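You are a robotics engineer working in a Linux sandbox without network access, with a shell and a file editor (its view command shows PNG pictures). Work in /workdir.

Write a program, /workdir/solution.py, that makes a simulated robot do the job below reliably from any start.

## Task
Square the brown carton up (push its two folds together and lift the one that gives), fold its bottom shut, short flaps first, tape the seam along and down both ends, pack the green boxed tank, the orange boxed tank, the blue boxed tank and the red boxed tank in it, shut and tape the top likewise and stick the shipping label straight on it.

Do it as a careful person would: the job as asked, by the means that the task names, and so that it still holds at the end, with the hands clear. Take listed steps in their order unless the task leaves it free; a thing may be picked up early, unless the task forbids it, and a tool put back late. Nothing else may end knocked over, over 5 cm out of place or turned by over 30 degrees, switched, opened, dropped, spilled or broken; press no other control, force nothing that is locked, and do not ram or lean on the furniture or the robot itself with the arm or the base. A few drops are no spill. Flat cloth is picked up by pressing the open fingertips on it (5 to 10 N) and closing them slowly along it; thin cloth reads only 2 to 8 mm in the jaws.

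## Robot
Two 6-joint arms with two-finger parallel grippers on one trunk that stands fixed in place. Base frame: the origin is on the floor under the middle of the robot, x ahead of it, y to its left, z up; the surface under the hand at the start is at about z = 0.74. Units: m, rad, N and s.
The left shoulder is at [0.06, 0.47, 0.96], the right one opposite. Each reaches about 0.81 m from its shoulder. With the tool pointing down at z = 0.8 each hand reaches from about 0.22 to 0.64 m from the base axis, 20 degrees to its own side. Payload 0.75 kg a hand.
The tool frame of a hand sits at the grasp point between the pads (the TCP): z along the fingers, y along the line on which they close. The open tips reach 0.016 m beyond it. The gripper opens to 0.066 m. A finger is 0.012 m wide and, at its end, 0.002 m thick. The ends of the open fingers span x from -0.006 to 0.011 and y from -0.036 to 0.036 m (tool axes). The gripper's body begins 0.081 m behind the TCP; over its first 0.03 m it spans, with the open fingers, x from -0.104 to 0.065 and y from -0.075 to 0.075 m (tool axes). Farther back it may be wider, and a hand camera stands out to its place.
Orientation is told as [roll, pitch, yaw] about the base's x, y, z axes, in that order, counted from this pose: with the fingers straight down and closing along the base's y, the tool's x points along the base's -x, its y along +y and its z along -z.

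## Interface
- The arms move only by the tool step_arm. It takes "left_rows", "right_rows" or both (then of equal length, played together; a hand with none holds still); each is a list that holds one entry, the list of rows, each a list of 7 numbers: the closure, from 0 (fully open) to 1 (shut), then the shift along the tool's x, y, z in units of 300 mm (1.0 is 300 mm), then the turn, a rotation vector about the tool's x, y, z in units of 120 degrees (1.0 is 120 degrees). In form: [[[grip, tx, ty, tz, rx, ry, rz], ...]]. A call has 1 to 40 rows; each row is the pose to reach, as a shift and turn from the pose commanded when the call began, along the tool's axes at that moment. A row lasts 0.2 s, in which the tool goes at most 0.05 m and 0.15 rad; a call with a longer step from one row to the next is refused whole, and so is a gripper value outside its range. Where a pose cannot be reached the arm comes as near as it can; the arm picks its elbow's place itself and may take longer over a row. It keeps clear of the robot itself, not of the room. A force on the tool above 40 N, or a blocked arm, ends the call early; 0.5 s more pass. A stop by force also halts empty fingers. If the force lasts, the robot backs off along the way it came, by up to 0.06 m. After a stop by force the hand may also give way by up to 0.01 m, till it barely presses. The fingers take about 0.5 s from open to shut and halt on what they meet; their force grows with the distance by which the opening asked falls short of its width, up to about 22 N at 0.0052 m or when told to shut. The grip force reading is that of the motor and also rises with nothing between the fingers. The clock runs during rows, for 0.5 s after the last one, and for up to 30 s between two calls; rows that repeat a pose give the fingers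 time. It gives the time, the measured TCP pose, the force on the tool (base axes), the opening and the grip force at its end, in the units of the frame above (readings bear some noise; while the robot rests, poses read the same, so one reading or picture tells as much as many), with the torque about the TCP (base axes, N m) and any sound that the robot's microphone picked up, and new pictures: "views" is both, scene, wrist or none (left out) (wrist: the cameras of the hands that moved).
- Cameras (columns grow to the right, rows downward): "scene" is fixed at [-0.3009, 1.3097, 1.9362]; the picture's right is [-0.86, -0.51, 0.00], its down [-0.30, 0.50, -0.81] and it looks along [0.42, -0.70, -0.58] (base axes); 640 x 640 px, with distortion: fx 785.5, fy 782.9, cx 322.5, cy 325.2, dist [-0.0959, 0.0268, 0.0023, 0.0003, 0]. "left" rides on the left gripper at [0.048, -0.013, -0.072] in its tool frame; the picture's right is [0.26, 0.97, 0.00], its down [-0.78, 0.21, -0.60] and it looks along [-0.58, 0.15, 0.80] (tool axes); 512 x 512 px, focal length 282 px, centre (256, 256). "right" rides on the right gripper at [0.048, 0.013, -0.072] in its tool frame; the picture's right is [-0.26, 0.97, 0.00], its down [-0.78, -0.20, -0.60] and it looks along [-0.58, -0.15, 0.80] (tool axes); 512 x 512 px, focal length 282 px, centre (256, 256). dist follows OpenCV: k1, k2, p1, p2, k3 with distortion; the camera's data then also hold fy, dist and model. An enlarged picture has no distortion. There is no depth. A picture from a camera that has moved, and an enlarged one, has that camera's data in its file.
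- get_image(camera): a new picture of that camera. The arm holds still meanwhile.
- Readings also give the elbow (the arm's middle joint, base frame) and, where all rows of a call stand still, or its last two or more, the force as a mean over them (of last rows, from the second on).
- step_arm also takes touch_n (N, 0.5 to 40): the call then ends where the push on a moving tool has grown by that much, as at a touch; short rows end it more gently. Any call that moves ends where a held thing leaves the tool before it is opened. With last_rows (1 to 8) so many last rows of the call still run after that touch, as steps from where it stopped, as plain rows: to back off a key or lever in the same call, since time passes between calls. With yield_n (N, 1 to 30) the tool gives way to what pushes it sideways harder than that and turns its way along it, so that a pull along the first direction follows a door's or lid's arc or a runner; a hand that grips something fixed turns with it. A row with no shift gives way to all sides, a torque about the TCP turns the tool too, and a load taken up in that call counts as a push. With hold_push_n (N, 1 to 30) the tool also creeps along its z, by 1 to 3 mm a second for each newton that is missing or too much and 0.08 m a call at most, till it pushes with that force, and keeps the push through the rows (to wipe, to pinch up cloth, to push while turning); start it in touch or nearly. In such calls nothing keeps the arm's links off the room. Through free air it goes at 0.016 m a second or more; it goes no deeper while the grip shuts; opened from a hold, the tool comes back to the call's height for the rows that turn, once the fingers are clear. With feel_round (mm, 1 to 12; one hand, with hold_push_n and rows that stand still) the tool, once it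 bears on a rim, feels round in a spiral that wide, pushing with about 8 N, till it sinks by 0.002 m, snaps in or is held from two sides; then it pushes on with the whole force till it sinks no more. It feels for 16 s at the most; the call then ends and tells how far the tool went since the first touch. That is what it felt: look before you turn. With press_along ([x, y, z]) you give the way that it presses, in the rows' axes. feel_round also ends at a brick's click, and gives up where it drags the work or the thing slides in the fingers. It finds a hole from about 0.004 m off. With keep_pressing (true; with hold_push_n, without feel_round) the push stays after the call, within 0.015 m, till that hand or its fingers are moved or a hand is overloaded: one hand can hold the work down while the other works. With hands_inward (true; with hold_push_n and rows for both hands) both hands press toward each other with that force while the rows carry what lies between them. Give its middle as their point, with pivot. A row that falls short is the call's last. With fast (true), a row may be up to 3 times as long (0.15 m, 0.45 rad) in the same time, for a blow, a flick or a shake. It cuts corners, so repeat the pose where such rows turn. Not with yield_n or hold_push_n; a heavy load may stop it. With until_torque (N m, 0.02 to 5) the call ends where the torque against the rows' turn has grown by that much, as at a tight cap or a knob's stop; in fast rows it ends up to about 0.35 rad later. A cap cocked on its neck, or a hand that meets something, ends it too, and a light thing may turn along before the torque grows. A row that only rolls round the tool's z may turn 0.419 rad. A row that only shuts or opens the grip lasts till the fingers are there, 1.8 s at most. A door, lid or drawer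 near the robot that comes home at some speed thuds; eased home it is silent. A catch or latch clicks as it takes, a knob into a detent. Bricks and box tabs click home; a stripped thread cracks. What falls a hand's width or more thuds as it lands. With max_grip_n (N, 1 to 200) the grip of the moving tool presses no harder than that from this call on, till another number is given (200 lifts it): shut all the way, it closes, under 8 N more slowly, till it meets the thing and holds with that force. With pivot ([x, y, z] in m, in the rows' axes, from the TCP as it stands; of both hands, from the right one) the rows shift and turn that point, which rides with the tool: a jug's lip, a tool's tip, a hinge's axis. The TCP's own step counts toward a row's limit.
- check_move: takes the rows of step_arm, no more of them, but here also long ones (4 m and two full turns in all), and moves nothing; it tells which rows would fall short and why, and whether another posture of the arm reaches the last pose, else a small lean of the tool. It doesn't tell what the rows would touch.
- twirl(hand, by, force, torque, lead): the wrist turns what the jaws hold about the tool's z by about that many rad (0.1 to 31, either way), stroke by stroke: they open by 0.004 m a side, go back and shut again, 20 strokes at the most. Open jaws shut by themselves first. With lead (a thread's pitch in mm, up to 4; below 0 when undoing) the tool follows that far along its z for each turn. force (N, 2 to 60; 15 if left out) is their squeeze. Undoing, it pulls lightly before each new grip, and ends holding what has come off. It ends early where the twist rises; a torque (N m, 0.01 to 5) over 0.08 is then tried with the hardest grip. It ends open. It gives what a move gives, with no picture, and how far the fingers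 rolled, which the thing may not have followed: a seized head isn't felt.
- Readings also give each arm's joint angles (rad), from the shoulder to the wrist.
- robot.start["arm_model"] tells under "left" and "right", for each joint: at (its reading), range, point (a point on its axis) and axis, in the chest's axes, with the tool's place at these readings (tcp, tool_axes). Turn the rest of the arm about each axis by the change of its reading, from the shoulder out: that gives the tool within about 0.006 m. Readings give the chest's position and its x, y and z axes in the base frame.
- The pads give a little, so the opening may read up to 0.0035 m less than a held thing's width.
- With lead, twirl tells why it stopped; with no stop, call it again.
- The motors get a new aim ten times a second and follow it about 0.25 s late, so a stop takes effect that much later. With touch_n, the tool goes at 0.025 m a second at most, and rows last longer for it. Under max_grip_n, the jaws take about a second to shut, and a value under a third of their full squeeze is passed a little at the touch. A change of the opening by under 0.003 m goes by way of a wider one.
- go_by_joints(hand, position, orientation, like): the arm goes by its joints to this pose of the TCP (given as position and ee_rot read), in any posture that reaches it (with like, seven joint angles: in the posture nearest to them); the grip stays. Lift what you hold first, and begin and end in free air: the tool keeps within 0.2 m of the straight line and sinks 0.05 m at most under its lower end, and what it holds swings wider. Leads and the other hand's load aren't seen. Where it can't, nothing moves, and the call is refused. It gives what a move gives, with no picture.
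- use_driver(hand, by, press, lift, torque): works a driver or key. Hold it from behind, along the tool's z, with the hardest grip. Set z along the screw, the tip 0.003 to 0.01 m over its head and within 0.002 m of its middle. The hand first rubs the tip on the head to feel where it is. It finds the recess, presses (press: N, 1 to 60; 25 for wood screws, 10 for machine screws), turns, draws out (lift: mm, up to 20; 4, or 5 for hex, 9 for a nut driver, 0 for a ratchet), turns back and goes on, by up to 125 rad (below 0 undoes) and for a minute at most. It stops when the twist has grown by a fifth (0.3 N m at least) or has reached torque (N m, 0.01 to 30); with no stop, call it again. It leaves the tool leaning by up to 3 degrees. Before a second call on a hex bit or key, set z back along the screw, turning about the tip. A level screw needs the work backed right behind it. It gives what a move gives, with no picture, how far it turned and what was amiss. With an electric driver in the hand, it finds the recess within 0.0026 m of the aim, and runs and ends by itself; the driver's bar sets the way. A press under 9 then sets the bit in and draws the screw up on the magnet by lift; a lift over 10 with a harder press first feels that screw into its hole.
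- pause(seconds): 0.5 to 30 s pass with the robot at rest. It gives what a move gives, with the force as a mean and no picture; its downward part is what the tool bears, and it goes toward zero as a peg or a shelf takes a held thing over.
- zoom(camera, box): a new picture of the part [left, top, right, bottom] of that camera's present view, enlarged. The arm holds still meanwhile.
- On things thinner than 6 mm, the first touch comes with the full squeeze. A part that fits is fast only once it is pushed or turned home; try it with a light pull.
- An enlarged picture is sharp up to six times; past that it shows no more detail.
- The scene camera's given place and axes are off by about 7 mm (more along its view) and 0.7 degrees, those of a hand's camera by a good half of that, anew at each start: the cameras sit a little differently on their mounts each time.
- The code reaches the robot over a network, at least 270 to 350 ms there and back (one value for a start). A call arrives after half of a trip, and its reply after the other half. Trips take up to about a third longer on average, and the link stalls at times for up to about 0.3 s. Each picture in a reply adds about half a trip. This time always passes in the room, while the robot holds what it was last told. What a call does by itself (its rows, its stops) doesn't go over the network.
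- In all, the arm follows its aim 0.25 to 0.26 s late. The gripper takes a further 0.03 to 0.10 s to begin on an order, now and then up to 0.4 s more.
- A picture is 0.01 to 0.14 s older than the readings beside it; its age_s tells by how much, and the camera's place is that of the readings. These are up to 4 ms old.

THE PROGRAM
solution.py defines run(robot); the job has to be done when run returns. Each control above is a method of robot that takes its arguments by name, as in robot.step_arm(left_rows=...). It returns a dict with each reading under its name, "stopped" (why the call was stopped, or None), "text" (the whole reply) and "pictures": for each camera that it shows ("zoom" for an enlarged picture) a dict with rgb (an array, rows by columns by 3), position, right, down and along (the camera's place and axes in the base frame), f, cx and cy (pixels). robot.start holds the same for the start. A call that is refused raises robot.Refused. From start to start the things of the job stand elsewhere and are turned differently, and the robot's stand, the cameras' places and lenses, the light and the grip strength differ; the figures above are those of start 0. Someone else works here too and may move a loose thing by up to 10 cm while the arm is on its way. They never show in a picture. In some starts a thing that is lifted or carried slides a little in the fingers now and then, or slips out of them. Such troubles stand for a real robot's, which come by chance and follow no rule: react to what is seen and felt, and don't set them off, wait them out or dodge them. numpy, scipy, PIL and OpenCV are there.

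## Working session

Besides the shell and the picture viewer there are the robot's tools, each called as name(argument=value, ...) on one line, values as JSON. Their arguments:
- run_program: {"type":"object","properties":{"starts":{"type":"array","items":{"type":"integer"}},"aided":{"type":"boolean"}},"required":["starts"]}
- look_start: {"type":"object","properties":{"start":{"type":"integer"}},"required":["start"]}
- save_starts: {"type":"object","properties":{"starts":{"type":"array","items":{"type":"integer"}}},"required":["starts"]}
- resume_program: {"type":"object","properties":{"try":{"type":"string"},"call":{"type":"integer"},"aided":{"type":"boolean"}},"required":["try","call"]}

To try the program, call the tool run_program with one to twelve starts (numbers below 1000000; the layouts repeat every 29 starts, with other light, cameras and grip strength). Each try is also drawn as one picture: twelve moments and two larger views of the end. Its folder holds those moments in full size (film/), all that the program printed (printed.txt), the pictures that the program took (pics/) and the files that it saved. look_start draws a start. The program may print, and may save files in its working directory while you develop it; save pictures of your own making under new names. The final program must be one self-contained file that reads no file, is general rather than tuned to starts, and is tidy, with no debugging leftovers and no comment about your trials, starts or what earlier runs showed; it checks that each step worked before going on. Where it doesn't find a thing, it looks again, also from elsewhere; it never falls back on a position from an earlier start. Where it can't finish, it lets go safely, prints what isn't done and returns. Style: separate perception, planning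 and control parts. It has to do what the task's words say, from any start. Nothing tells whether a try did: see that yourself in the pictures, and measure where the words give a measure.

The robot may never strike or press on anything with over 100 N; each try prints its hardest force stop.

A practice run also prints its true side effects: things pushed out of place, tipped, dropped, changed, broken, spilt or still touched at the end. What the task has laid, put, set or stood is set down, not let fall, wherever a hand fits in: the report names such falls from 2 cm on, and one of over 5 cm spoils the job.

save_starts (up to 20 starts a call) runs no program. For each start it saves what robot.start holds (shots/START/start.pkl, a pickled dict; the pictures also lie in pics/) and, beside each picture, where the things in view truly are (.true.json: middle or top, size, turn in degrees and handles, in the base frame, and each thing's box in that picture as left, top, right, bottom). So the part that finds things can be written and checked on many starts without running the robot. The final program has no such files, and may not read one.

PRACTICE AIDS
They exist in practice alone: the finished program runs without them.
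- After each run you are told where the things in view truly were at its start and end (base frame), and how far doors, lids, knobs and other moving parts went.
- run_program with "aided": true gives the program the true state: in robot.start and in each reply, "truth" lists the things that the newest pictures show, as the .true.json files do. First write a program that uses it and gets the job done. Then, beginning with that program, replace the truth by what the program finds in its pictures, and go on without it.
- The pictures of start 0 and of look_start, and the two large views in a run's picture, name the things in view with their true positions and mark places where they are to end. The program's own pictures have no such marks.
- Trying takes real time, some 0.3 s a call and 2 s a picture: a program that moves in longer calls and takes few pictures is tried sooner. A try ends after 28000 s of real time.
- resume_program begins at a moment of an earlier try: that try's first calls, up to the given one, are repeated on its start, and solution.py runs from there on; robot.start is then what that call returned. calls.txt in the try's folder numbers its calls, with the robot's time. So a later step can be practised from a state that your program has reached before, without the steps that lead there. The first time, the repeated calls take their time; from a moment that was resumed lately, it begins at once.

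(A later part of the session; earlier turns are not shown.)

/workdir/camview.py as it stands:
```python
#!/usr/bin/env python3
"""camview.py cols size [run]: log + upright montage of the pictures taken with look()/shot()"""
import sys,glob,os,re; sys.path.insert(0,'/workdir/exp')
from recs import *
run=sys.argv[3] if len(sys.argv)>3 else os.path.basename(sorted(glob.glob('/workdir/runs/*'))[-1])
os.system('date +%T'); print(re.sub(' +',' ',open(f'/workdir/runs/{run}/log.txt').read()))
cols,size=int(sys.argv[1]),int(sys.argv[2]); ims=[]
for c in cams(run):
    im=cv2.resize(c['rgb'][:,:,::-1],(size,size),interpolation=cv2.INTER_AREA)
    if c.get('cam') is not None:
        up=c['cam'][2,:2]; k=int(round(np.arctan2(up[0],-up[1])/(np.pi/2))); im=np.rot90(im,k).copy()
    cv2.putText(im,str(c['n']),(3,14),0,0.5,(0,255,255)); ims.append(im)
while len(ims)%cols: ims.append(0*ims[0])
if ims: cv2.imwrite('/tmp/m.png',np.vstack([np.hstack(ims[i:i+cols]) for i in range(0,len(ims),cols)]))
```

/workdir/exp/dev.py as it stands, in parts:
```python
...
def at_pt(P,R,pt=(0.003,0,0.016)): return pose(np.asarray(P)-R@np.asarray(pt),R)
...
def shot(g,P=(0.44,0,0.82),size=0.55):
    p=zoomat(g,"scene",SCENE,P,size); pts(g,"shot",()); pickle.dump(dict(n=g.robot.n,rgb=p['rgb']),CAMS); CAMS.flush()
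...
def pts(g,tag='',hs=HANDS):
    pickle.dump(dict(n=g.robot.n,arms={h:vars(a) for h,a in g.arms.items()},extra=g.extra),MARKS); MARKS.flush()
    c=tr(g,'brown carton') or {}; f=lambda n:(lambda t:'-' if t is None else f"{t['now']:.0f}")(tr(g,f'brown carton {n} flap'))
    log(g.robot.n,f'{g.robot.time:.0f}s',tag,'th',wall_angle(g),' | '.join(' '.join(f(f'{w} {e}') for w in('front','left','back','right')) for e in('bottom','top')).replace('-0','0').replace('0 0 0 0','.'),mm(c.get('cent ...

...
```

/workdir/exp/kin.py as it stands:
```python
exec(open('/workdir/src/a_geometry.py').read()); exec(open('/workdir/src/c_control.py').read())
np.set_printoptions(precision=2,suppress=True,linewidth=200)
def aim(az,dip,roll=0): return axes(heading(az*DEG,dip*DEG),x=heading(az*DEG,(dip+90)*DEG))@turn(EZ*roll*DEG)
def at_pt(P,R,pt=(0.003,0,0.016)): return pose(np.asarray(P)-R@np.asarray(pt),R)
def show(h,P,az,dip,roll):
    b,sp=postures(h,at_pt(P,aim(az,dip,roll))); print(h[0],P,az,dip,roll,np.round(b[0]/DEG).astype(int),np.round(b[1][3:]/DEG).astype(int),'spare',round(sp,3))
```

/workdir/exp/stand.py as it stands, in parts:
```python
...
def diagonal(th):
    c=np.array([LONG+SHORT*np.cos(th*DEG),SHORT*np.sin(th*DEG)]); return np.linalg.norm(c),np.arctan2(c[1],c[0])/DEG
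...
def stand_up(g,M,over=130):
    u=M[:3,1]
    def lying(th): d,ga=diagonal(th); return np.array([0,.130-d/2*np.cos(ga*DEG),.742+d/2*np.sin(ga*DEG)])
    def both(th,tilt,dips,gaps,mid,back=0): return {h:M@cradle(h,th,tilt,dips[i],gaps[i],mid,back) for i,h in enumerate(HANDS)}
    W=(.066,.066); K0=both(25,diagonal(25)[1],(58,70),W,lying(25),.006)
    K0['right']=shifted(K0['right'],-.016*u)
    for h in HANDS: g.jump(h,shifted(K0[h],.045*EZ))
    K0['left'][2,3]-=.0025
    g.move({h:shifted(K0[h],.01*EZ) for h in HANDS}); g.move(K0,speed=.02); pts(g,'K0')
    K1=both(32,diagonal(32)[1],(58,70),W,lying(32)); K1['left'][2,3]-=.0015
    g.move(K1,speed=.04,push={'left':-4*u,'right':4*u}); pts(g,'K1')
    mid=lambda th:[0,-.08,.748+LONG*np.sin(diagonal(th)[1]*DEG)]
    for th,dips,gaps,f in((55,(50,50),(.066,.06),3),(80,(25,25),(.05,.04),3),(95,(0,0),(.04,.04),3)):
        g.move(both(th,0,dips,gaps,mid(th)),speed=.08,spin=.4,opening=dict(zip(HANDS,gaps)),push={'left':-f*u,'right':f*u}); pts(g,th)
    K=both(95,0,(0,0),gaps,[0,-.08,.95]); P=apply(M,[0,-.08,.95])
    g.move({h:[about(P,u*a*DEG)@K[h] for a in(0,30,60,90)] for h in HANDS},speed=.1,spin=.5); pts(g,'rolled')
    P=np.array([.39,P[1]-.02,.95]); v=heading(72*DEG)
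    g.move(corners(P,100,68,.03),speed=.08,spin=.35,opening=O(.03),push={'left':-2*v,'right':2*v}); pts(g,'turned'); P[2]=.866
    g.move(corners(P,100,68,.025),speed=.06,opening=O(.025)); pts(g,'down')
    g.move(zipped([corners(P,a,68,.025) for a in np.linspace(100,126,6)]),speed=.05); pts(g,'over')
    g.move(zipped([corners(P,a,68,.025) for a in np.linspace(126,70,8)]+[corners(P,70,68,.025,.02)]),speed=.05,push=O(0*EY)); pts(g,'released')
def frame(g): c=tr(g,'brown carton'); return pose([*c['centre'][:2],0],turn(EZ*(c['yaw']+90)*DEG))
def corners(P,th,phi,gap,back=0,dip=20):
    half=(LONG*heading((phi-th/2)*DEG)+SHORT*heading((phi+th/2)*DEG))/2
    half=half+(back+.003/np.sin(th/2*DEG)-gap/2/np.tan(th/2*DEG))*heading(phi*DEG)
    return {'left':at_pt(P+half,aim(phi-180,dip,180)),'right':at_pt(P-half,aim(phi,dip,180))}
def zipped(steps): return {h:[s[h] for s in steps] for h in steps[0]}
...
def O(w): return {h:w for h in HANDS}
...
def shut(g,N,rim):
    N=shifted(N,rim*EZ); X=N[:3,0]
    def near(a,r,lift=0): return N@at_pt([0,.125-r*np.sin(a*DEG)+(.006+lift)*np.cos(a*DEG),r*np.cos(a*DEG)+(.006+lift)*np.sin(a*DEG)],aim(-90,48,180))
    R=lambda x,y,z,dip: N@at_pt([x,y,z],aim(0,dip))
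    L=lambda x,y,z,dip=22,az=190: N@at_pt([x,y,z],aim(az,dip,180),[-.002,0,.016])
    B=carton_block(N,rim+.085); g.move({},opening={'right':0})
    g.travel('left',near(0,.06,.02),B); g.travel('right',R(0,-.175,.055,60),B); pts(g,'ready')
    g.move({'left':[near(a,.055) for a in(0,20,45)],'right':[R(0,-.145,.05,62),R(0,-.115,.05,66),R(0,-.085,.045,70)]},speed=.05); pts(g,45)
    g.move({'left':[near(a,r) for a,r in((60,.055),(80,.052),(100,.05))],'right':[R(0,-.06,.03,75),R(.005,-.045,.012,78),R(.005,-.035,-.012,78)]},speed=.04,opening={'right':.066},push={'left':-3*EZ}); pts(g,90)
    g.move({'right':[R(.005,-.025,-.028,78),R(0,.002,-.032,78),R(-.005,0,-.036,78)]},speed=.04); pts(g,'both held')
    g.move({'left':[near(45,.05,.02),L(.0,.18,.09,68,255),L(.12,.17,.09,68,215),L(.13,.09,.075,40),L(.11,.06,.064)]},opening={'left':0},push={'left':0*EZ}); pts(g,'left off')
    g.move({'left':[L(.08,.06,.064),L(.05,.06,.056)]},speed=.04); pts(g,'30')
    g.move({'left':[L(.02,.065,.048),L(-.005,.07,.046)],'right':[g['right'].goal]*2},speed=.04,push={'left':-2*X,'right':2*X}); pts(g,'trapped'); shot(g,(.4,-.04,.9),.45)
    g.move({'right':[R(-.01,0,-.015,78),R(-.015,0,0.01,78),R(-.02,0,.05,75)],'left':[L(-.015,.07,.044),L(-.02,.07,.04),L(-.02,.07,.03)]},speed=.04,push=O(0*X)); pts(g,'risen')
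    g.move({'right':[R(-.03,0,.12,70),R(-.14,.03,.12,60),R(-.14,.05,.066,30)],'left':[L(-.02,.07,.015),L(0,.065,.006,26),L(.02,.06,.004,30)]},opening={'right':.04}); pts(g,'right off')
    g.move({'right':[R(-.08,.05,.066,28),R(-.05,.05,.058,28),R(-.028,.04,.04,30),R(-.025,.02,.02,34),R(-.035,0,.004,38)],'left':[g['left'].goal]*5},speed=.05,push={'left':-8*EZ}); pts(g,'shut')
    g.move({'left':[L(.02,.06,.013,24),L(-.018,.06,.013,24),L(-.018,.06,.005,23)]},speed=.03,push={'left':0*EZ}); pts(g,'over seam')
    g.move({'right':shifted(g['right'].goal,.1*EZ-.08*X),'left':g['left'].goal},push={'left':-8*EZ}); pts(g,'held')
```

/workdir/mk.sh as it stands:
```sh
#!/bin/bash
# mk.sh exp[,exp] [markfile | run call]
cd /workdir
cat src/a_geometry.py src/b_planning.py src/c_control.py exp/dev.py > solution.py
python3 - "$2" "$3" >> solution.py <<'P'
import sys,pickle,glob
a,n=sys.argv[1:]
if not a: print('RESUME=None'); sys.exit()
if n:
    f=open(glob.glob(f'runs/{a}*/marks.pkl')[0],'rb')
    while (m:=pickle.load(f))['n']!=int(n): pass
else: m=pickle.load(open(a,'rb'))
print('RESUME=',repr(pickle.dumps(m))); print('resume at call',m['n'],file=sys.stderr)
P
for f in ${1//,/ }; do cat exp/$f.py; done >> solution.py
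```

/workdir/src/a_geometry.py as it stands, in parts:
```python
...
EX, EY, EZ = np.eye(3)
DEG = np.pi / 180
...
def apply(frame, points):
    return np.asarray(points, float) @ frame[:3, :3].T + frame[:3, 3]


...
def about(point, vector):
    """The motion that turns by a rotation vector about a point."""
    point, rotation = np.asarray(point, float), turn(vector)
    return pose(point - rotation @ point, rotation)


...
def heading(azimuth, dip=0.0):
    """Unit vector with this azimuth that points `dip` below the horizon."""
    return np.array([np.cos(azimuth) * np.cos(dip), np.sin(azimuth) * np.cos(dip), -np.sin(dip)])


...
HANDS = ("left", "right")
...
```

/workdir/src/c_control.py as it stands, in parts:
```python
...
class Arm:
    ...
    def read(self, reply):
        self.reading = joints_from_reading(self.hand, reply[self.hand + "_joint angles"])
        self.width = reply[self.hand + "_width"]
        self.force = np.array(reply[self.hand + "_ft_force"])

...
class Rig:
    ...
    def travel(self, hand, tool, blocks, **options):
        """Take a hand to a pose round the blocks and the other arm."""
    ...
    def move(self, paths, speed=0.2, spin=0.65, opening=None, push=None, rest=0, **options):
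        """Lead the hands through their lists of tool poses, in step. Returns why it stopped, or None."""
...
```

```bash
cd /workdir && python3 - <<'E'
p='/workdir/exp/stand.py'; s=open(p).read()
s=s.replace("aim(-90,48,180))","aim(-90,48))")
s=s.replace("""    g.move({'left':[near(45,.05,.02),L(.0,.18,.09,68,255),L(.12,.17,.09,68,215),L(.13,.09,.075,40),L(.11,.06,.064)]},opening={'left':0},push={'left':0*EZ}); pts(g,'left off')""",
"""    g.move({'left':[near(45,.05,.02),near(0,.08,.04)]},opening={'left':0},push={'left':0*EZ}); g.travel('left',L(.11,.05,.064),B); pts(g,'left off')""")
s=s.replace("[L(.08,.06,.064),L(.05,.06,.056)]","[L(.08,.05,.066),L(.05,.05,.06)]").replace("[L(.02,.065,.048),L(-.005,.07,.046)]","[L(.025,.06,.058),L(0,.07,.058)]")
s=s.replace("[L(-.015,.07,.044),L(-.02,.07,.04),L(-.02,.07,.03)]","[L(-.01,.07,.05),L(-.015,.07,.04),L(-.02,.07,.025)]")
s=s.replace("R(-.14,.03,.12,60),R(-.14,.05,.066,30)]","R(-.14,.03,.12,70),R(-.14,.05,.066,30)]")
open(p,'w').write(s)
E
sed -i "s#exec(open('/workdir/src/c_control.py').read())#exec(open('/workdir/src/b_planning.py').read()); &#" exp/kin.py exp/recs.py
python3 - <<'E'
exec(open('/workdir/exp/kin.py').read())
show('left',(.26,.02,.98),-25,48,0);show('left',(.39,.08,.98),255,22,180);show('left',(.34,-.03,.93),255,22,180)
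for az in(65,80,95):
  for dip in(22,40,70): show('right',(.29,-.15,.98),az,dip,0)
show('right',(.39,-.04,.89),65,78,0);show('right',(.37,-.06,.93),80,22,180);show('right',(.55,-.11,.97),65,60,0)
E
./mk.sh stand,s2 runs/029_start0/mark_rest.pkl && ./loc.py 0 'at=(.449,.075,-91,0,23)' q=12
```

```text
l (0.26, 0.02, 0.98) -25 48 0 [-80  11  99  44  52 -77] [-136  -52  103] spare 0.17
l (0.39, 0.08, 0.98) 255 22 180 [-27  23  98 -76  69 -64] [104 -69 116] spare 0.166
l (0.34, -0.03, 0.93) 255 22 180 [-43  32  94 -86  55 -61] [ 94 -55 119] spare 0.152
r (0.29, -0.15, 0.98) 65 22 0 [  44  -15  147  132   27 -144] [-48 -27  36] spare 0.379
r (0.29, -0.15, 0.98) 65 40 0 [ 47 -16 135  48  19 -58] [-132  -19  122] spare 0.321
r (0.29, -0.15, 0.98) 65 70 0 [ 52  -5 110   5  55 -15] [-175  -55  165] spare 0.212
r (0.29, -0.15, 0.98) 80 22 0 [  32   -9  142  102   44 -129] [-78 -44  51] spare 0.352
r (0.29, -0.15, 0.98) 80 40 0 [ 38 -12 131  61  36 -85] [-119  -36   95] spare 0.303
r (0.29, -0.15, 0.98) 80 70 0 [ 49  -3 109  12  58 -36] [-168  -58  144] spare 0.206
r (0.29, -0.15, 0.98) 95 22 0 [  26   -2  133   86   60 -126] [-94 -60  54] spare 0.311
r (0.29, -0.15, 0.98) 95 40 0 [ 33  -6 125  60  52 -98] [-120  -52   82] spare 0.274
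r (0.29, -0.15, 0.98) 95 70 0 [ 47  -1 106  17  63 -55] [-163  -63  125] spare 0.196
r (0.39, -0.04, 0.89) 65 78 0 [ 51  33  73   3  63 -15] [-177  -63  165] spare 0.085
r (0.37, -0.06, 0.93) 80 22 180 [ 38  17 121 112  42  42] [ -68  -42 -138] spare 0.255
r (0.55, -0.11, 0.97) 65 60 0 [ 31  34  59  18  63 -39] [-162  -63  141] spare 0.051
39 59s 90 th 87.8 -2 100 -4 96 | 1 0 1 0 [426 34 870] 157 90 l[326 -12 918] F[ 0 -1 4] r[433 -54 914] F[1 0 4]
40 61s both held th 87.9 -2 100 -5 98 | 1 0 1 0 [426 33 870] 157 90 l[325 -12 916] F[ 0 -1 3] r[392 -42 887] F[1 2 3]
42 67s left off th 87.8 -2 99 -5 98 | 0 0 1 0 [426 32 870] 157 90 l[396 78 987] F[0 0 0] r[391 -43 886] F[0 1 2]
43 70s 30 th 87.8 23 99 -5 98 | 0 0 3 0 [425 30 870] 157 90 l[374 27 982] F[0 2 1] r[391 -45 886] F[-1 -1 3]
44 72s trapped th 87.8 41 100 -5 98 | 1 0 3 0 [423 29 870] 158 90 l[332 -13 986] F[0 4 2] r[392 -45 886] F[-2 -3 2]
45 72s shot th 87.8 41 100 -5 98 | 1 0 3 0 [423 29 870] 158 90
46 75s risen th 87.8 67 90 -5 88 | 1 0 4 0 [424 23 870] 157 90 l[323 -35 958] F[ 1 -1 4] r[386 -60 967] F[0 0 0]
47 78s right off th 87.8 82 90 -5 89 | 18 0 4 0 [444 52 866] 156 89 l[341 -6 934] F[-1 -1 4] r[ 289 -148 984] F[0 0 0]
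48 82s shut th 88.1 82 90 19 89 | 18 0 3 0 [462 71 866] 156 89 l[352 0 930] F[0 0 2] r[380 -74 923] F[0 0 0]
49 85s over seam th 88.1 76 90 19 89 | 18 2 4 0 [468 66 866] 159 89 l[359 -19 944] F[-1 14 14] r[393 -84 923] F[ -4 -11 6]
50 87s held th 88.1 90 90 18 90 | 16 2 11 0 [455 56 868] 161 89 l[342 -30 923] F[1 0 7] r[ 346 -146 1022] F[0 0 0]
51 87s shot th 88.1 90 90 18 90 | 16 2 11 0 [455 56 868] 161 89
CONTACTS left.finger0~table@6.0-8.0 carton.back-bottom~right.cam@60.5-68.4 left.finger0~right.rail@71.5-73.1 right~WHIRL@77.1-77.1 carton.front~left.bracket@83.5-85.7
MOVED carton 129
sim 87s wall 11sresume at call 15
```

```bash
cd /workdir && python3 - <<'E'
p='/workdir/exp/stand.py'; s=open(p).read()
s=s.replace("R=lambda x,y,z,dip: N@at_pt([x,y,z],aim(0,dip))","R=lambda x,y,z,dip,az=0: N@at_pt([x,y,z],aim(az,dip))")
s=s.replace("R(-.14,.03,.12,70),R(-.14,.05,.066,30)],'left':[L(-.02,.07,.015),L(0,.065,.006,26),L(.02,.06,.004,30)]}","R(-.14,.03,.12,70,20),R(-.14,.05,.066,30,20)],'left':[L(-.018,.07,.018),L(0,.065,.012,26),L(.02,.06,.008,30)]}")
s=s.replace("[R(-.08,.05,.066,28),R(-.05,.05,.058,28),R(-.028,.04,.04,30),R(-.025,.02,.02,34),R(-.035,0,.004,38)]","[R(-.08,.05,.066,28,20),R(-.05,.05,.058,28,20),R(-.028,.04,.04,30,20),R(-.022,.02,.02,34,20),R(-.03,0,.002,38,20)]")
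s=s.replace("pts(g,'shut')","pts(g,'shut'); shot(g,(.4,-.04,.9),.45)").replace("pts(g,'both held')","pts(g,'both held'); shot(g,(.4,-.04,.9),.45)")
open(p,'w').write(s)
E
./mk.sh stand,s2 runs/029_start0/mark_rest.pkl && ./loc.py 0 'at=(.449,.075,-91,0,23)' q=6
```

```text
48 78s right off th 87.8 78 90 -5 89 | 18 0 4 0 [444 52 866] 156 89 l[341 -6 938] F[-1 -1 4] r[ 290 -148 984] F[0 0 0]
49 82s shut th 88.2 79 90 19 89 | 18 0 3 1 [455 87 866] 165 89 l[352 0 935] F[0 0 2] r[382 -69 921] F[0 0 0]
50 82s shot th 88.2 79 90 19 89 | 18 0 3 1 [455 87 866] 165 89
51 85s over seam th 88.1 75 90 19 89 | 18 0 4 0 [458 79 866] 168 89 l[354 -25 944] F[-2 11 13] r[393 -79 921] F[-2 -7 3]
52 86s held th 88.3 90 90 19 90 | 16 0 8 0 [454 68 867] 167 89 l[343 -29 923] F[2 0 7] r[ 348 -142 1019] F[0 0 0]
53 87s shot th 88.3 90 90 19 90 | 16 0 8 0 [454 68 867] 167 89
CONTACTS left.finger0~table@6.0-8.0 carton.back-bottom~right.cam@60.5-68.4 left.finger0~right.rail@71.5-73.1 carton.front~left.bracket@83.4-86.6
MOVED carton 126
sim 87s wall 11sresume at call 15
```

resume_program(try="029_start0", call=15, aided=true)

```text
start 0: the program crashed; ended at 83 s after 21 calls; force stops 0; side effects: none; picture: runs/033_start0/film.png
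truly, at the start (base frame, m): brown carton middle [0.44, 0.07, 0.742], turned -90.0 degrees; boxed tank middle [0.35, 0.275, 0.761], turned 3.0 degrees; brown carton inside top [0.395, 0.07, 0.823], turned -90.0 degrees; boxed tank middle [0.32, 0.394, 0.761], turned 75.0 degrees; boxed tank middle [0.482, 0.33, 0.761], turned 173.0 degrees; boxed tank middle [0.459, 0.461, 0.761], turned 29.0 degrees; shipping label middle [0.555, -0.45, 0.815], turned -90.0 degrees; brown carton back bottom flap middle [0.349, -0.09, 0.751], turned to 0.0 degrees (shut 90.0, open 0.0); brown carton front bottom flap middle [0.349, 0.07, 0.742], turned to 0.0 degrees (shut 90.0, open 0.0); brown carton left bottom flap middle [0.353, 0.115, 0.748], turned to 0.0 degrees (shut 90.0, open 0.0); brown carton back wall middle [0.44, -0.09, 0.751], turned to 178.0 degrees (shut 90.0, open 0.0); brown carton left wall middle [0.44, 0.115, 0.748], turned to 2.0 degrees (shut 90.0, open 0.0); brown carton back top flap middle [0.531, -0.09, 0.751], turned to 0.0 degrees (shut 90.0, open 0.0); brown carton front top flap middle [0.531, 0.07, 0.742], turned to 0.0 degrees (shut 90.0, open 0.0); brown carton left top flap middle [0.527, 0.115, 0.748], turned to 0.0 degrees (shut 90.0, open 0.0); spray mask middle [0.375, 0.62, 0.754], turned -89.0 degrees
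truly, at the end (base frame, m): brown carton middle [0.388, -0.011, 0.871], turned -123.0 degrees; boxed tank middle [0.35, 0.275, 0.761], turned 3.0 degrees; boxed tank middle [0.32, 0.394, 0.761], turned 75.0 degrees; boxed tank middle [0.482, 0.33, 0.761], turned 173.0 degrees; boxed tank middle [0.459, 0.461, 0.761], turned 29.0 degrees; shipping label middle [0.555, -0.45, 0.815], turned -90.0 degrees; brown carton right wall middle [0.381, -0.171, 0.871], turned to 81.4 degrees (shut 90.0, open 0.0); brown carton right bottom flap middle [0.381, -0.171, 0.959], turned to -0.1 degrees (shut 90.0, open 0.0); brown carton right top flap middle [0.393, -0.158, 0.788], turned to 26.3 degrees (shut 90.0, open 0.0); brown carton front bottom flap middle [0.388, -0.01, 0.963], turned to -1.3 degrees (shut 90.0, open 0.0); brown carton back wall middle [0.512, -0.118, 0.871], turned to 98.6 degrees (shut 90.0, open 0.0); brown carton front top flap middle [0.389, -0.012, 0.78], turned to 1.6 degrees (shut 90.0, open 0.0); brown carton back bottom flap middle [0.512, -0.118, 0.963], turned to 0.0 degrees (shut 90.0, open 0.0); brown carton back top flap middle [0.513, -0.119, 0.78], turned to -1.7 degrees (shut 90.0, open 0.0); red tape gun middle [0.458, -0.319, 0.769], turned 1.0 degrees; brown carton left bottom flap middle [0.519, 0.042, 0.959], turned to 0.4 degrees (shut 90.0, open 0.0)
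truly, parts that move: brown carton back bottom flap turns from 90 (shut) to 0 (open) degrees: 0 at the start, 0 to 0 on the way, 0 at the end; brown carton front bottom flap turns from 90 (shut) to 0 (open) degrees: 0 at the start, -5.3 to 3.8 on the way, -1.3 at the end; brown carton left bottom flap turns from 90 (shut) to 0 (open) degrees: 0 at the start, -0.2 to 3.7 on the way, 0.4 at the end; brown carton back wall turns from 90 (shut) to 0 (open) degrees: 178 at the start, 52.9 to 178 on the way, 98.6 at the end; brown carton left wall turns from 90 (shut) to 0 (open) degrees: 2 at the start, 2 to 127.1 on the way, 81.4 at the end; brown carton back top flap turns from 90 (shut) to 0 (open) degrees: 0 at the start, -1.7 to 6.3 on the way, -1.7 at the end; brown carton front top flap turns from 90 (shut) to 0 (open) degrees: 0 at the start, -21.1 to 7.5 on the way, 1.6 at the end; brown carton left top flap turns from 90 (shut) to 0 (open) degrees: 0 at the start, -1.9 to 1.9 on the way, 0.8 at the end
Traceback (most recent call last):
  File "solution.py", line 659, in run
    shut(g,N,.918); shot(g,(.4,-.04,.9))
    ~~~~^^^^^^^^^^
  File "solution.py", line 644, in shut
    g.travel('left',near(0,.06,.02),B); g.travel('right',R(0,-.175,.055,60),B); pts(g,'ready')
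                                        ~~~~~~~~^^^^^^^^^^^^^^^^^^^^^^^^^^^^^^
  File "solution.py", line 382, in travel
    raise Trouble(f"there is no free way for the {hand} hand")
<run_path>.Trouble: there is no free way for the right hand
```

```bash
cd /workdir && ./camview.py 4 360
```

```text
01:05:52
19 37s K0 th 21.9 - 0 0 0 | 0 0 0 - [449 75 742] -91.0 0 l[451 181 759] F[-12 10 23] r[ 444 -176 800] F[1 1 2]
20 39s K1 th 28.1 . | 0 0 0 - [452 77 743] -90.0 1 l[452 179 760] F[-2 10 3] r[ 452 -153 815] F[ -5 -11 3]
21 41s 55 th 55.7 . | 0 0 0 - [449 60 784] -91.0 20 l[451 156 849] F[ 0 5 -4] r[ 446 -154 842] F[ 5 -2 -1]
22 43s 80 th 83.3 . | 0 0 0 - [453 43 803] -92.0 29 l[457 144 889] F[1 7 5] r[ 447 -144 872] F[ 1 -4 4]
23 46s 95 th 101.2 . | 0 0 0 - [452 23 809] -91.0 33 l[456 131 898] F[-3 8 4] r[ 448 -136 881] F[-5 -5 4]
24 50s rolled th 108.8 . | 0 0 0 - [364 14 956] -126.0 94 l[456 119 949] F[-4 1 1] r[ 432 -130 947] F[ 5 0 -4]
25 53s turned th 107.1 0 1 0 0 | 0 0 0 - [332 39 901] -161.0 86 l[465 73 950] F[-7 4 1] r[ 310 -124 951] F[ 3 1 -2]
26 56s down th 109.9 . | -8 0 3 - [338 37 874] -164.0 89 l[470 62 925] F[-7 4 31] r[ 309 -128 865] F[-2 -2 3]
27 57s over th 127.1 . | -21 -2 6 - [333 41 867] -176.0 88 l[471 40 920] F[-9 11 27] r[312 -91 865] F[-4 -4 2]
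28 60s released th 100.2 4 0 0 - | -5 -1 1 - [376 54 901] -148.0 77 l[497 127 910] F[-5 4 23] r[ 300 -178 866] F[ 1 1 -5]
 STOP 29 stopped in row 9 (right hand): the arm was blocked (hand on something outside); the commanded pose is now the 
 STOP 30 stopped in row 9 (right hand): the arm was blocked (hand on something outside); the commanded pose is now the 
30 66s squeezed th 95.2 0 3 0 - | 5 1 1 - [425 -56 904] -72.0 75 l[401 88 896] F[ 2 -2 0] r[ 545 -177 875] F[-5 -2 1]
 STOP 31 stopped in row 7 (right hand): the arm was blocked (hand on something outside); the commanded pose is now the 
 STOP 32 stopped in row 7 (right hand): the arm was blocked (hand on something outside); the commanded pose is now the 
 STOP 33 stopped in row 5 (right hand): the arm was blocked (hand on something outside); the commanded pose is now the 
34 76s aligned th 90.1 -2 1 0 0 | 4 1 -1 - [361 -20 903] -127.0 76 l[463 79 901] F[-3 12 13] r[ 347 -149 873] F[ 2 -2 -5]
[ 0.4262 -0.0689]
```

View /tmp/m.png

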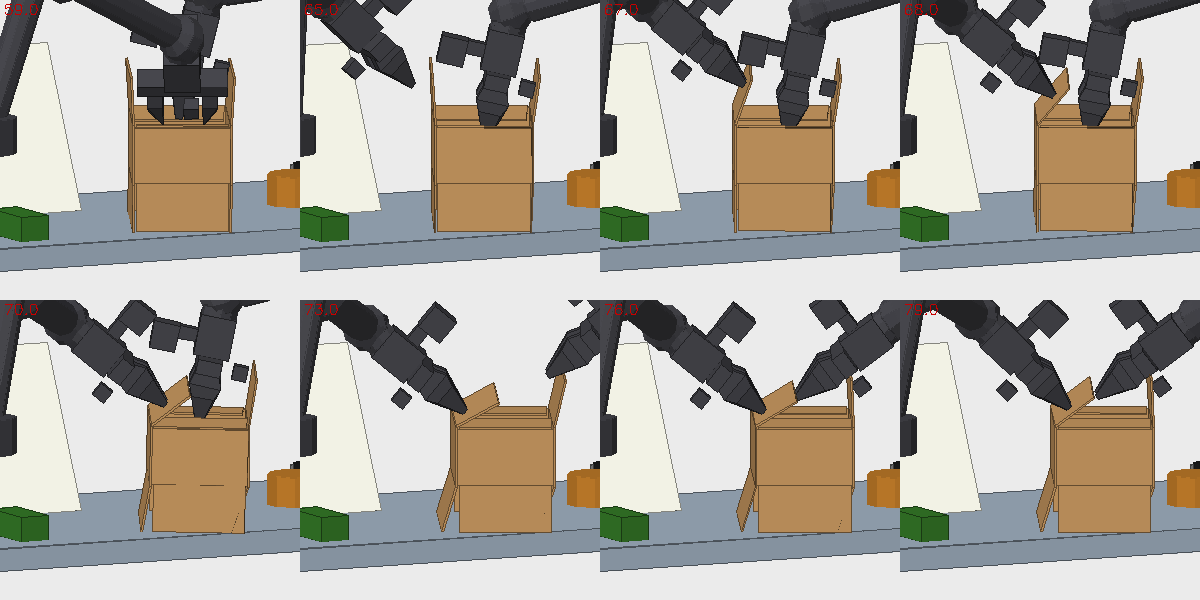

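```bash
cd /workdir && python3 - <<'E'
p='/workdir/exp/stand.py'; s=open(p).read()
a=s.index("    for th,dips,gaps,f in((55"); b=s.index("    g.move(zipped([corners(P,a,68,.025) for a in np.linspace(126,70,8)]")
s=s[:a]+'''    for th,dips,gaps,f in((50,(50,50),(.066,.06),3),(68,(25,25),(.05,.04),3),(78,(0,0),(.04,.04),3)):
        g.move(both(th,0,dips,gaps,mid(th)),speed=.08,spin=.5,opening=dict(zip(HANDS,gaps)),push={'left':-f*u,'right':f*u}); pts(g,th)
    def rolled(a):
        th=78+22*a/90; z=.74+LONG*np.sin(diagonal(th+6)[1]*DEG)*np.cos(a*DEG)+.131*np.sin(a*DEG)+.008*np.cos(a*DEG)
        m=[-.05*a/90,-.08,z]; return {h:about(apply(M,m),u*a*DEG)@T for h,T in both(th,0,(0,0),gaps,m).items()}
    g.move(zipped([rolled(a) for a in range(10,91,10)]),speed=.12,spin=.6); pts(g,'rolled')
    P0=apply(M,[-.05,-.08,.87]); P=np.array([.39,P0[1]-.02,.869]); v=heading(72*DEG)
    g.move(zipped([corners(P0+k*(P-P0),100+10*k,90-22*k,.03,dip=20*k) for k in(.5,1)]),speed=.08,spin=.45,opening=O(.03),push={'left':-2*v,'right':2*v}); pts(g,'turned')
    g.move(zipped([corners(P,a,68,.025) for a in np.linspace(110,126,4)]),speed=.05,opening=O(.025)); pts(g,'over')
'''+s[b:]
open(p,'w').write(s)
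E
./mk.sh stand,s2 runs/029_start0/mark_rest.pkl && ./loc.py 0 'at=(.449,.075,-91,0,23)' | sed -n '3,12p;25,$p'
```

```text
21 11s 50 th 50.3 . | . [452 62 780] -91 18 l[453 157 841] F[ 0 4 -1] r[ 446 -160 831] F[ 0 -4 1]
22 12s 68 th 69.5 . | . [457 46 793] -91 24 l[459 151 868] F[0 6 0] r[ 451 -158 856] F[ 0 -6 1]
23 14s 78 th 83.8 . | . [456 32 798] -91 27 l[458 146 876] F[0 6 1] r[ 450 -152 868] F[-1 -6 4]
24 18s rolled th 105.0 . | 3 0 0 0 [323 27 884] -129 93 l[425 127 895] F[ 4 6 21] r[ 383 -127 872] F[ 0 -2 0]
25 20s turned th 116.3 . | 3 0 0 0 [329 38 870] -166 90 l[468 66 870] F[1 2 0] r[ 311 -111 869] F[-2 -2 0]
26 22s over th 129.3 . | 3 0 0 0 [326 35 870] -174 90 l[465 48 870] F[2 2 0] r[315 -91 869] F[-2 -2 0]
27 24s released th 89.6 . | 3 0 0 0 [347 46 870] -154 90 l[481 130 869] F[0 0 0] r[ 300 -177 868] F[0 0 0]
29 28s squeezed th 88.5 . | 3 0 0 0 [351 47 870] -154 90 l[347 50 872] F[-2 5 2] r[ 418 -106 870] F[ 1 -5 0]
33 35s aligned th 87.2 . | 3 0 0 0 [431 31 870] 155 90 l[440 64 871] F[0 0 0] r[ 341 -145 869] F[0 0 0]
[ 0.393 -0.0411]
49 78s shot th 88.2 79 90 19 89 | 18 0 2 1 [459 86 866] 161 89
50 81s over seam th 88.1 75 90 19 89 | 18 0 3 0 [457 78 866] 167 89 l[351 -24 945] F[-2 11 14] r[395 -79 922] F[-1 -7 3]
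51 82s held th 88.2 90 90 19 90 | 16 0 7 0 [453 68 867] 167 89 l[342 -28 923] F[2 1 8] r[ 347 -141 1019] F[0 0 0]
52 82s shot th 88.3 90 90 19 90 | 16 0 7 0 [453 68 867] 167 89
CONTACTS left.finger0~table@6.0-8.0 gun.roll~right.rail@13.9-14.9 left.bracket~tank.green@17.4-18.9 carton.back-bottom~right.cam@56.2-64.1 left.finger0~right.rail@67.2-68.8 carton.front~left.bracket@79.0-82.4
MOVED carton 126 green 13
sim 82s wall 14sresume at call 15
```

```bash
cd /workdir && python3 - <<'E'
p='/workdir/exp/stand.py'; s=open(p).read()
s=s.replace("(78,(0,0),(.04,.04),3)","(76,(15,15),(.04,.04),3)")
s=s.replace("return {h:about(apply(M,m),u*a*DEG)@T for h,T in both(th,0,(0,0),gaps,m).items()}",
"return {h:about(apply(M,m),u*a*DEG)@T@about([.003,0,.016],-EY*20*DEG*np.sin(a*DEG)) for h,T in both(th,0,[15*np.cos(a*DEG)]*2,gaps,m).items()}")
s=s.replace("th=78+22*a/90","th=76+24*a/90").replace(",dip=20*k)",")")
open(p,'w').write(s)
E
./mk.sh stand,s2 runs/029_start0/mark_rest.pkl && ./loc.py 0 'at=(.449,.075,-91,0,23)' | sed -n '5,10p;29,$p'
```

```text
23 14s 76 th 78.3 . | . [456 41 799] -91 27 l[458 149 876] F[0 6 1] r[ 449 -152 865] F[ 0 -5 1]
24 17s rolled th 101.4 . | 5 -2 18 1 [347 33 841] -119 37 l[429 140 877] F[ 1 13 5] r[ 401 -134 899] F[ 2 -7 14]
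25 19s turned th 106.7 2 0 0 1 | 5 -3 19 -1 [387 43 814] -141 34 l[499 91 878] F[6 7 5] r[ 323 -108 897] F[-2 -8 15]
26 21s over th 116.8 2 0 0 1 | 5 -7 20 0 [393 39 814] -145 35 l[506 80 880] F[8 8 6] r[335 -89 904] F[-1 -8 16]
27 23s released th 74.9 2 0 0 3 | 5 -7 20 -3 [409 50 816] -141 32 l[481 130 868] F[0 0 0] r[ 300 -177 868] F[0 0 0]
29 28s squeezed th 73.0 4 0 -1 10 | 5 -7 19 -4 [376 -15 877] -128 56 l[373 29 872] F[0 0 0] r[493 -78 955] F[1 0 0]
CONTACTS left.finger0~table@6.0-8.0 carton~stand@18.2-84.4 left~LIMIT3@25.1-27.1 right~LIMIT1@25.1-27.1 right~WHIRL@25.1-28.1 carton.back-top~right.rail@29.0-43.9 carton.front-bottom~left.cam@31.0-57.7 carton.left-bottom~left.cam@31.1-33.9 carton.back-top~right.cam@42.0-42.9 carton.back~right.rail@43.1-43.9 carton.left-top~right.rail@43.9-43.9 carton.front~left.bracket@66.3-70.9 carton.right~left.bracket@66.3-68.9 left.finger1~right.rail@70.4-70.4 carton.front-bottom~left.rail@71.3-73.4 carton.right-bottom~left.rail@71.5-72.4 carton.front~left.rail@73.4-84.4 carton.left-bottom~right.cam@77.7-77.9 carton.front-bottom~right.cam@78.6-78.9 carton.front~right.cam@78.9-83.2 carton.left~right.cam@79.7-82.0 carton.right-top~left.bracket@82.3-84.4
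MOVED carton 283
sim 84s wall 13sresume at call 15
```

```bash
cd /workdir && python3 - <<'E'
p='/workdir/exp/stand.py'; s=open(p).read()
a=s.index("    def rolled(a):"); b=s.index("        m=[-.05*a/90")
s=s[:a]+"    def rolled(a,z,th):\n"+s[b:]
s=s.replace("[rolled(a) for a in range(10,91,10)]),speed=.12","[rolled(*k) for k in((5,.93,78),(30,.95,83),(60,.95,90),(90,.94,97),(90,.872,101))]),speed=.1")
open(p,'w').write(s)
E
./mk.sh stand,s2 runs/029_start0/mark_rest.pkl && ./loc.py 0 'at=(.449,.075,-91,0,23)' | sed -n '5,10p;29,$p' | cut -c1-300
```

```text
23 14s 76 th 78.3 . | . [456 41 799] -91 27 l[458 149 876] F[0 6 1] r[ 449 -152 865] F[ 0 -5 1]
24 18s rolled th 110.8 . | . [310 17 870] -128 90 l[409 119 871] F[0 3 0] r[ 382 -127 873] F[-1 -3 1]
25 20s turned th 116.2 . | . [329 38 870] -166 90 l[468 66 869] F[1 2 0] r[ 311 -111 869] F[-2 -2 0]
26 22s over th 129.3 . | . [326 35 870] -174 90 l[465 48 869] F[2 2 0] r[315 -90 868] F[-2 -2 0]
27 24s released th 89.6 . | . [347 46 870] -154 90 l[481 130 869] F[0 0 0] r[ 300 -177 868] F[0 0 0]
29 28s squeezed th 88.5 . | . [351 48 870] -154 90 l[347 50 872] F[-2 5 2] r[ 418 -106 870] F[ 1 -5 0]
CONTACTS left.finger0~table@6.0-8.0 carton.back-bottom~right.cam@56.5-64.4 left.finger0~right.rail@67.4-69.0 carton.front~left.bracket@79.3-82.6
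MOVED carton 126
sim 83s wall 13sresume at call 15
```

resume_program(try="029_start0", call=15, aided=true)

```text
start 0: the program ran to its end; ended at 127 s after 37 calls; force stops 0; side effects: none; picture: runs/034_start0/film.png
truly, at the start (base frame, m): brown carton middle [0.44, 0.07, 0.742], turned -90.0 degrees; boxed tank middle [0.35, 0.275, 0.761], turned 3.0 degrees; brown carton inside top [0.395, 0.07, 0.823], turned -90.0 degrees; boxed tank middle [0.32, 0.394, 0.761], turned 75.0 degrees; boxed tank middle [0.482, 0.33, 0.761], turned 173.0 degrees; boxed tank middle [0.459, 0.461, 0.761], turned 29.0 degrees; shipping label middle [0.555, -0.45, 0.815], turned -90.0 degrees; brown carton back bottom flap middle [0.349, -0.09, 0.751], turned to 0.0 degrees (shut 90.0, open 0.0); brown carton front bottom flap middle [0.349, 0.07, 0.742], turned to 0.0 degrees (shut 90.0, open 0.0); brown carton left bottom flap middle [0.353, 0.115, 0.748], turned to 0.0 degrees (shut 90.0, open 0.0); brown carton back wall middle [0.44, -0.09, 0.751], turned to 178.0 degrees (shut 90.0, open 0.0); brown carton left wall middle [0.44, 0.115, 0.748], turned to 2.0 degrees (shut 90.0, open 0.0); brown carton back top flap middle [0.531, -0.09, 0.751], turned to 0.0 degrees (shut 90.0, open 0.0); brown carton front top flap middle [0.531, 0.07, 0.742], turned to 0.0 degrees (shut 90.0, open 0.0); brown carton left top flap middle [0.527, 0.115, 0.748], turned to 0.0 degrees (shut 90.0, open 0.0); spray mask middle [0.375, 0.62, 0.754], turned -89.0 degrees
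truly, at the end (base frame, m): brown carton middle [0.387, 0.093, 0.742], turned -132.0 degrees; boxed tank middle [0.35, 0.292, 0.761], turned 14.0 degrees; brown carton inside top [0.354, 0.122, 0.823], turned -132.0 degrees; boxed tank middle [0.32, 0.394, 0.761], turned 75.0 degrees; boxed tank middle [0.482, 0.33, 0.761], turned 173.0 degrees; boxed tank middle [0.459, 0.461, 0.761], turned 29.0 degrees; shipping label middle [0.555, -0.45, 0.815], turned -90.0 degrees; brown carton back wall middle [0.355, 0.057, 0.898], turned to 107.4 degrees (shut 90.0, open 0.0); brown carton back bottom flap middle [0.288, 0.118, 0.899], turned to -0.8 degrees (shut 90.0, open 0.0); brown carton back top flap middle [0.423, -0.004, 0.898], turned to 0.0 degrees (shut 90.0, open 0.0); brown carton left wall middle [0.456, 0.169, 0.821], turned to 72.6 degrees (shut 90.0, open 0.0); brown carton left bottom flap middle [0.391, 0.227, 0.82], turned to 1.1 degrees (shut 90.0, open 0.0); brown carton left top flap middle [0.521, 0.11, 0.82], turned to 0.8 degrees (shut 90.0, open 0.0); brown carton right wall middle [0.286, -0.019, 0.82], turned to 72.6 degrees (shut 90.0, open 0.0); brown carton right bottom flap middle [0.222, 0.04, 0.819], turned to -0.0 degrees (shut 90.0, open 0.0); brown carton front bottom flap middle [0.32, 0.154, 0.742], turned to 0.5 degrees (shut 90.0, open 0.0)
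truly, parts that move: brown carton back bottom flap turns from 90 (shut) to 0 (open) degrees: 0 at the start, -0.8 to 0 on the way, -0.8 at the end; brown carton front bottom flap turns from 90 (shut) to 0 (open) degrees: 0 at the start, -1.3 to 0.5 on the way, 0.5 at the end; brown carton left bottom flap turns from 90 (shut) to 0 (open) degrees: 0 at the start, 0 to 10.7 on the way, 1.1 at the end; brown carton back wall turns from 90 (shut) to 0 (open) degrees: 178 at the start, 45 to 178 on the way, 107.4 at the end; brown carton left wall turns from 90 (shut) to 0 (open) degrees: 2 at the start, 2 to 135 on the way, 72.6 at the end; brown carton back top flap turns from 90 (shut) to 0 (open) degrees: 0 at the start, 0 to 0 on the way, 0 at the end; brown carton front top flap turns from 90 (shut) to 0 (open) degrees: 0 at the start, 0 to 0.9 on the way, 0.9 at the end; brown carton left top flap turns from 90 (shut) to 0 (open) degrees: 0 at the start, 0 to 2.5 on the way, 0.8 at the end
```

```bash
cd /workdir && ./camview.py 4 360
```

```text
01:11:11
19 37s K0 th 21.9 - 0 0 0 | - 0 0 0 [449 75 742] -91.0 0 l[450 182 759] F[-12 9 22] r[ 444 -176 800] F[1 1 2]
20 39s K1 th 28.8 - 0 0 0 | - 0 0 0 [453 77 743] -90.0 0 l[453 178 761] F[-1 7 2] r[ 451 -152 816] F[ -6 -13 3]
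21 41s 50 th 50.1 - 0 0 0 | - 0 0 0 [451 63 779] -91.0 17 l[454 160 840] F[ 0 7 -3] r[ 446 -158 833] F[ 5 -2 0]
22 43s 68 th 70.6 - 0 0 0 | - 0 0 0 [457 49 793] -92.0 24 l[461 154 869] F[ 1 11 5] r[ 450 -156 858] F[ 2 -7 5]
23 45s 76 th 79.6 - 0 0 0 | - 0 0 0 [456 43 799] -92.0 28 l[460 151 878] F[1 7 5] r[ 448 -150 865] F[ 0 -6 4]
 STOP 24 stopped in row 9 (right hand): the held thing left the tool; the commanded pose is now the measured one
24 48s rolled th 94.5 - 0 0 0 | - 0 0 0 [388 30 883] -110.0 44 l[434 135 957] F[-4 2 0] r[ 420 -141 944] F[-5 -3 0]
25 52s turned th 129.2 -1 0 0 0 | 1 0 - -1 [412 -49 814] -145.0 36 l[471 60 881] F[-6 5 2] r[ 318 -108 879] F[ 2 2 -3]
26 53s over th 135.0 -1 3 -1 0 | 1 0 - -1 [409 -49 813] -153.0 35 l[481 53 880] F[-1 9 0] r[322 -90 878] F[ -7 -10 4]
27 56s released th 58.9 0 1 - 0 | - 0 0 -1 [465 11 759] -131.0 7 l[486 125 878] F[-6 2 0] r[ 306 -173 877] F[ 2 2 -4]
 NOTE 28 right hand out of reach, approached as far as the arm can: row 8 (row 8: joint 2 at its end (1 is at the shoulder); short by 0.008 m and 0.035 rad)
 NOTE 29 right hand out of reach, approached as far as the arm can: row 1 (row 1: joint 2 at its end (1 is at the shoulder); short by 0.007 m and 0.017 rad)
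29 59s squeezed th 70.3 - 11 -1 0 | - 2 0 1 [484 -10 748] -72.0 2 l[398 56 883] F[-4 4 0] r[ 550 -181 889] F[ 0 -4 1]
33 67s aligned th 52.2 - 1 -1 0 | - 1 0 1 [428 67 764] -112.0 10 l[430 125 893] F[-7 3 3] r[ 409 -132 870] F[ 2 2 -5]
[ 0.469 -0.0034]
 NOTE 35 left hand out of reach, approached as far as the arm can: row 20 (row 20: the arm is stretched; short by 0.006 m and 0.122 rad)
36 80s ready th 72.6 - 1 -1 - | - 1 0 1 [387 93 742] -132.0 0 l[ 513 213 1005] F[-2 1 0] r[ 460 -173 979] F[-4 -6 -2]
 NOTE 37 right hand out of reach, approached as far as the arm can: row 10 (row 10: the arm is stretched; short by 0.008 m and 0.017 rad)
37 83s 45 th 72.6 - 1 -1 - | 1 1 0 1 [387 93 742] -132.0 0 l[495 156 965] F[14 -6 1] r[ 516 -108 972] F[-5 -5 -1]
 NOTE 38 right hand out of reach, approached as far as the arm can: row 1 (row 1: the arm is stretched; short by 0.007 m and 0.017 rad)
38 84s 90 th 72.6 - 1 -1 - | 1 1 0 1 [387 93 742] -132.0 0 l[491 158 958] F[14 -6 1] r[ 516 -106 973] F[1 2 1]
 NOTE 39 right hand out of reach, approached as far as the arm can: row 2 (row 2: the arm is stretched; short by 0.008 m and 0.0 rad)
39 86s both held th 72.6 - 1 -1 - | 1 1 0 1 [387 93 742] -132.0 0 l[491 158 958] F[13 -6 0] r[ 518 -106 965] F[-4 -4 -1]
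40 86s shot th 72.6 - 1 -1 - | 1 1 0 1 [387 93 742] -132.0 0
 NOTE 41 left hand out of reach, approached as far as the arm can: row 1 (row 1: the arm is stretched; short by 0.008 m and 0.0 rad)
 NOTE 42 left hand out of reach, approached as far as the arm can: row 15 (row 15: joint 5 at its end (1 is at the shoulder); short by 0.004 m and 0.07 rad)
42 92s left off th 72.6 - 1 -1 0 | - 1 0 1 [387 93 742] -132.0 0 l[371 122 981] F[ 4 -3 -1] r[ 518 -107 965] F[-3 -2 0]
43 100s 30 th 72.6 - 1 -1 0 | - 1 0 1 [387 93 742] -132.0 0 l[368 116 990] F[-10 6 0] r[ 518 -106 966] F[-2 -2 -1]
44 107s trapped th 72.6 - 1 -1 0 | - 1 0 1 [387 93 742] -132.0 0 l[366 120 990] F[11 -7 -1] r[ 526 -117 959] F[3 2 0]
45 107s shot th 72.6 - 1 -1 0 | - 1 0 1 [387 93 742] -132.0 0
 NOTE 46 right hand out of reach, approached as far as the arm can: row 17 (row 17: the arm is stretched; short by 0.003 m and 0.0 rad)
46 111s risen th 72.6 - 1 -1 0 | - 1 0 1 [387 93 742] -132.0 0 l[369 119 984] F[-11 5 -1] r[ 513 -107 980] F[ 4 4 -1]
 NOTE 47 right hand out of reach, approached as far as the arm can: row 5 (row 5: the arm is stretched; short by 0.031 m and 0.105 rad)
47 113s right off th 72.6 0 1 -1 0 | - 1 0 - [387 93 742] -132.0 0 l[371 118 979] F[ 2 -2 0] r[ 486 -109 1031] F[ 1 2 -2]
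48 118s shut th 72.6 - 1 -1 - | - 1 0 1 [387 93 742] -132.0 0 l[371 113 975] F[ 2 -1 2] r[ 463 -197 930] F[6 5 0]
49 118s shot th 72.6 - 1 -1 - | - 1 0 1 [387 93 742] -132.0 0
 NOTE 50 left hand out of reach, approached as far as the arm can: row 29 (row 29: joint 5 at its end (1 is at the shoulder); short by 0.003 m and 0.017 rad)
50 125s over seam th 72.6 - 1 -1 - | - 1 0 1 [387 93 742] -132.0 0 l[361 118 971] F[ 9 -6 -2] r[ 461 -197 929] F[4 4 0]
51 127s held th 72.6 0 1 -1 0 | - 1 0 - [387 93 742] -132.0 0 l[361 116 969] F[-2 1 -1] r[ 468 -172 1059] F[-6 -5 -4]
52 127s shot th 72.6 0 1 -1 0 | - 1 0 - [387 93 742] -132.0 0
```

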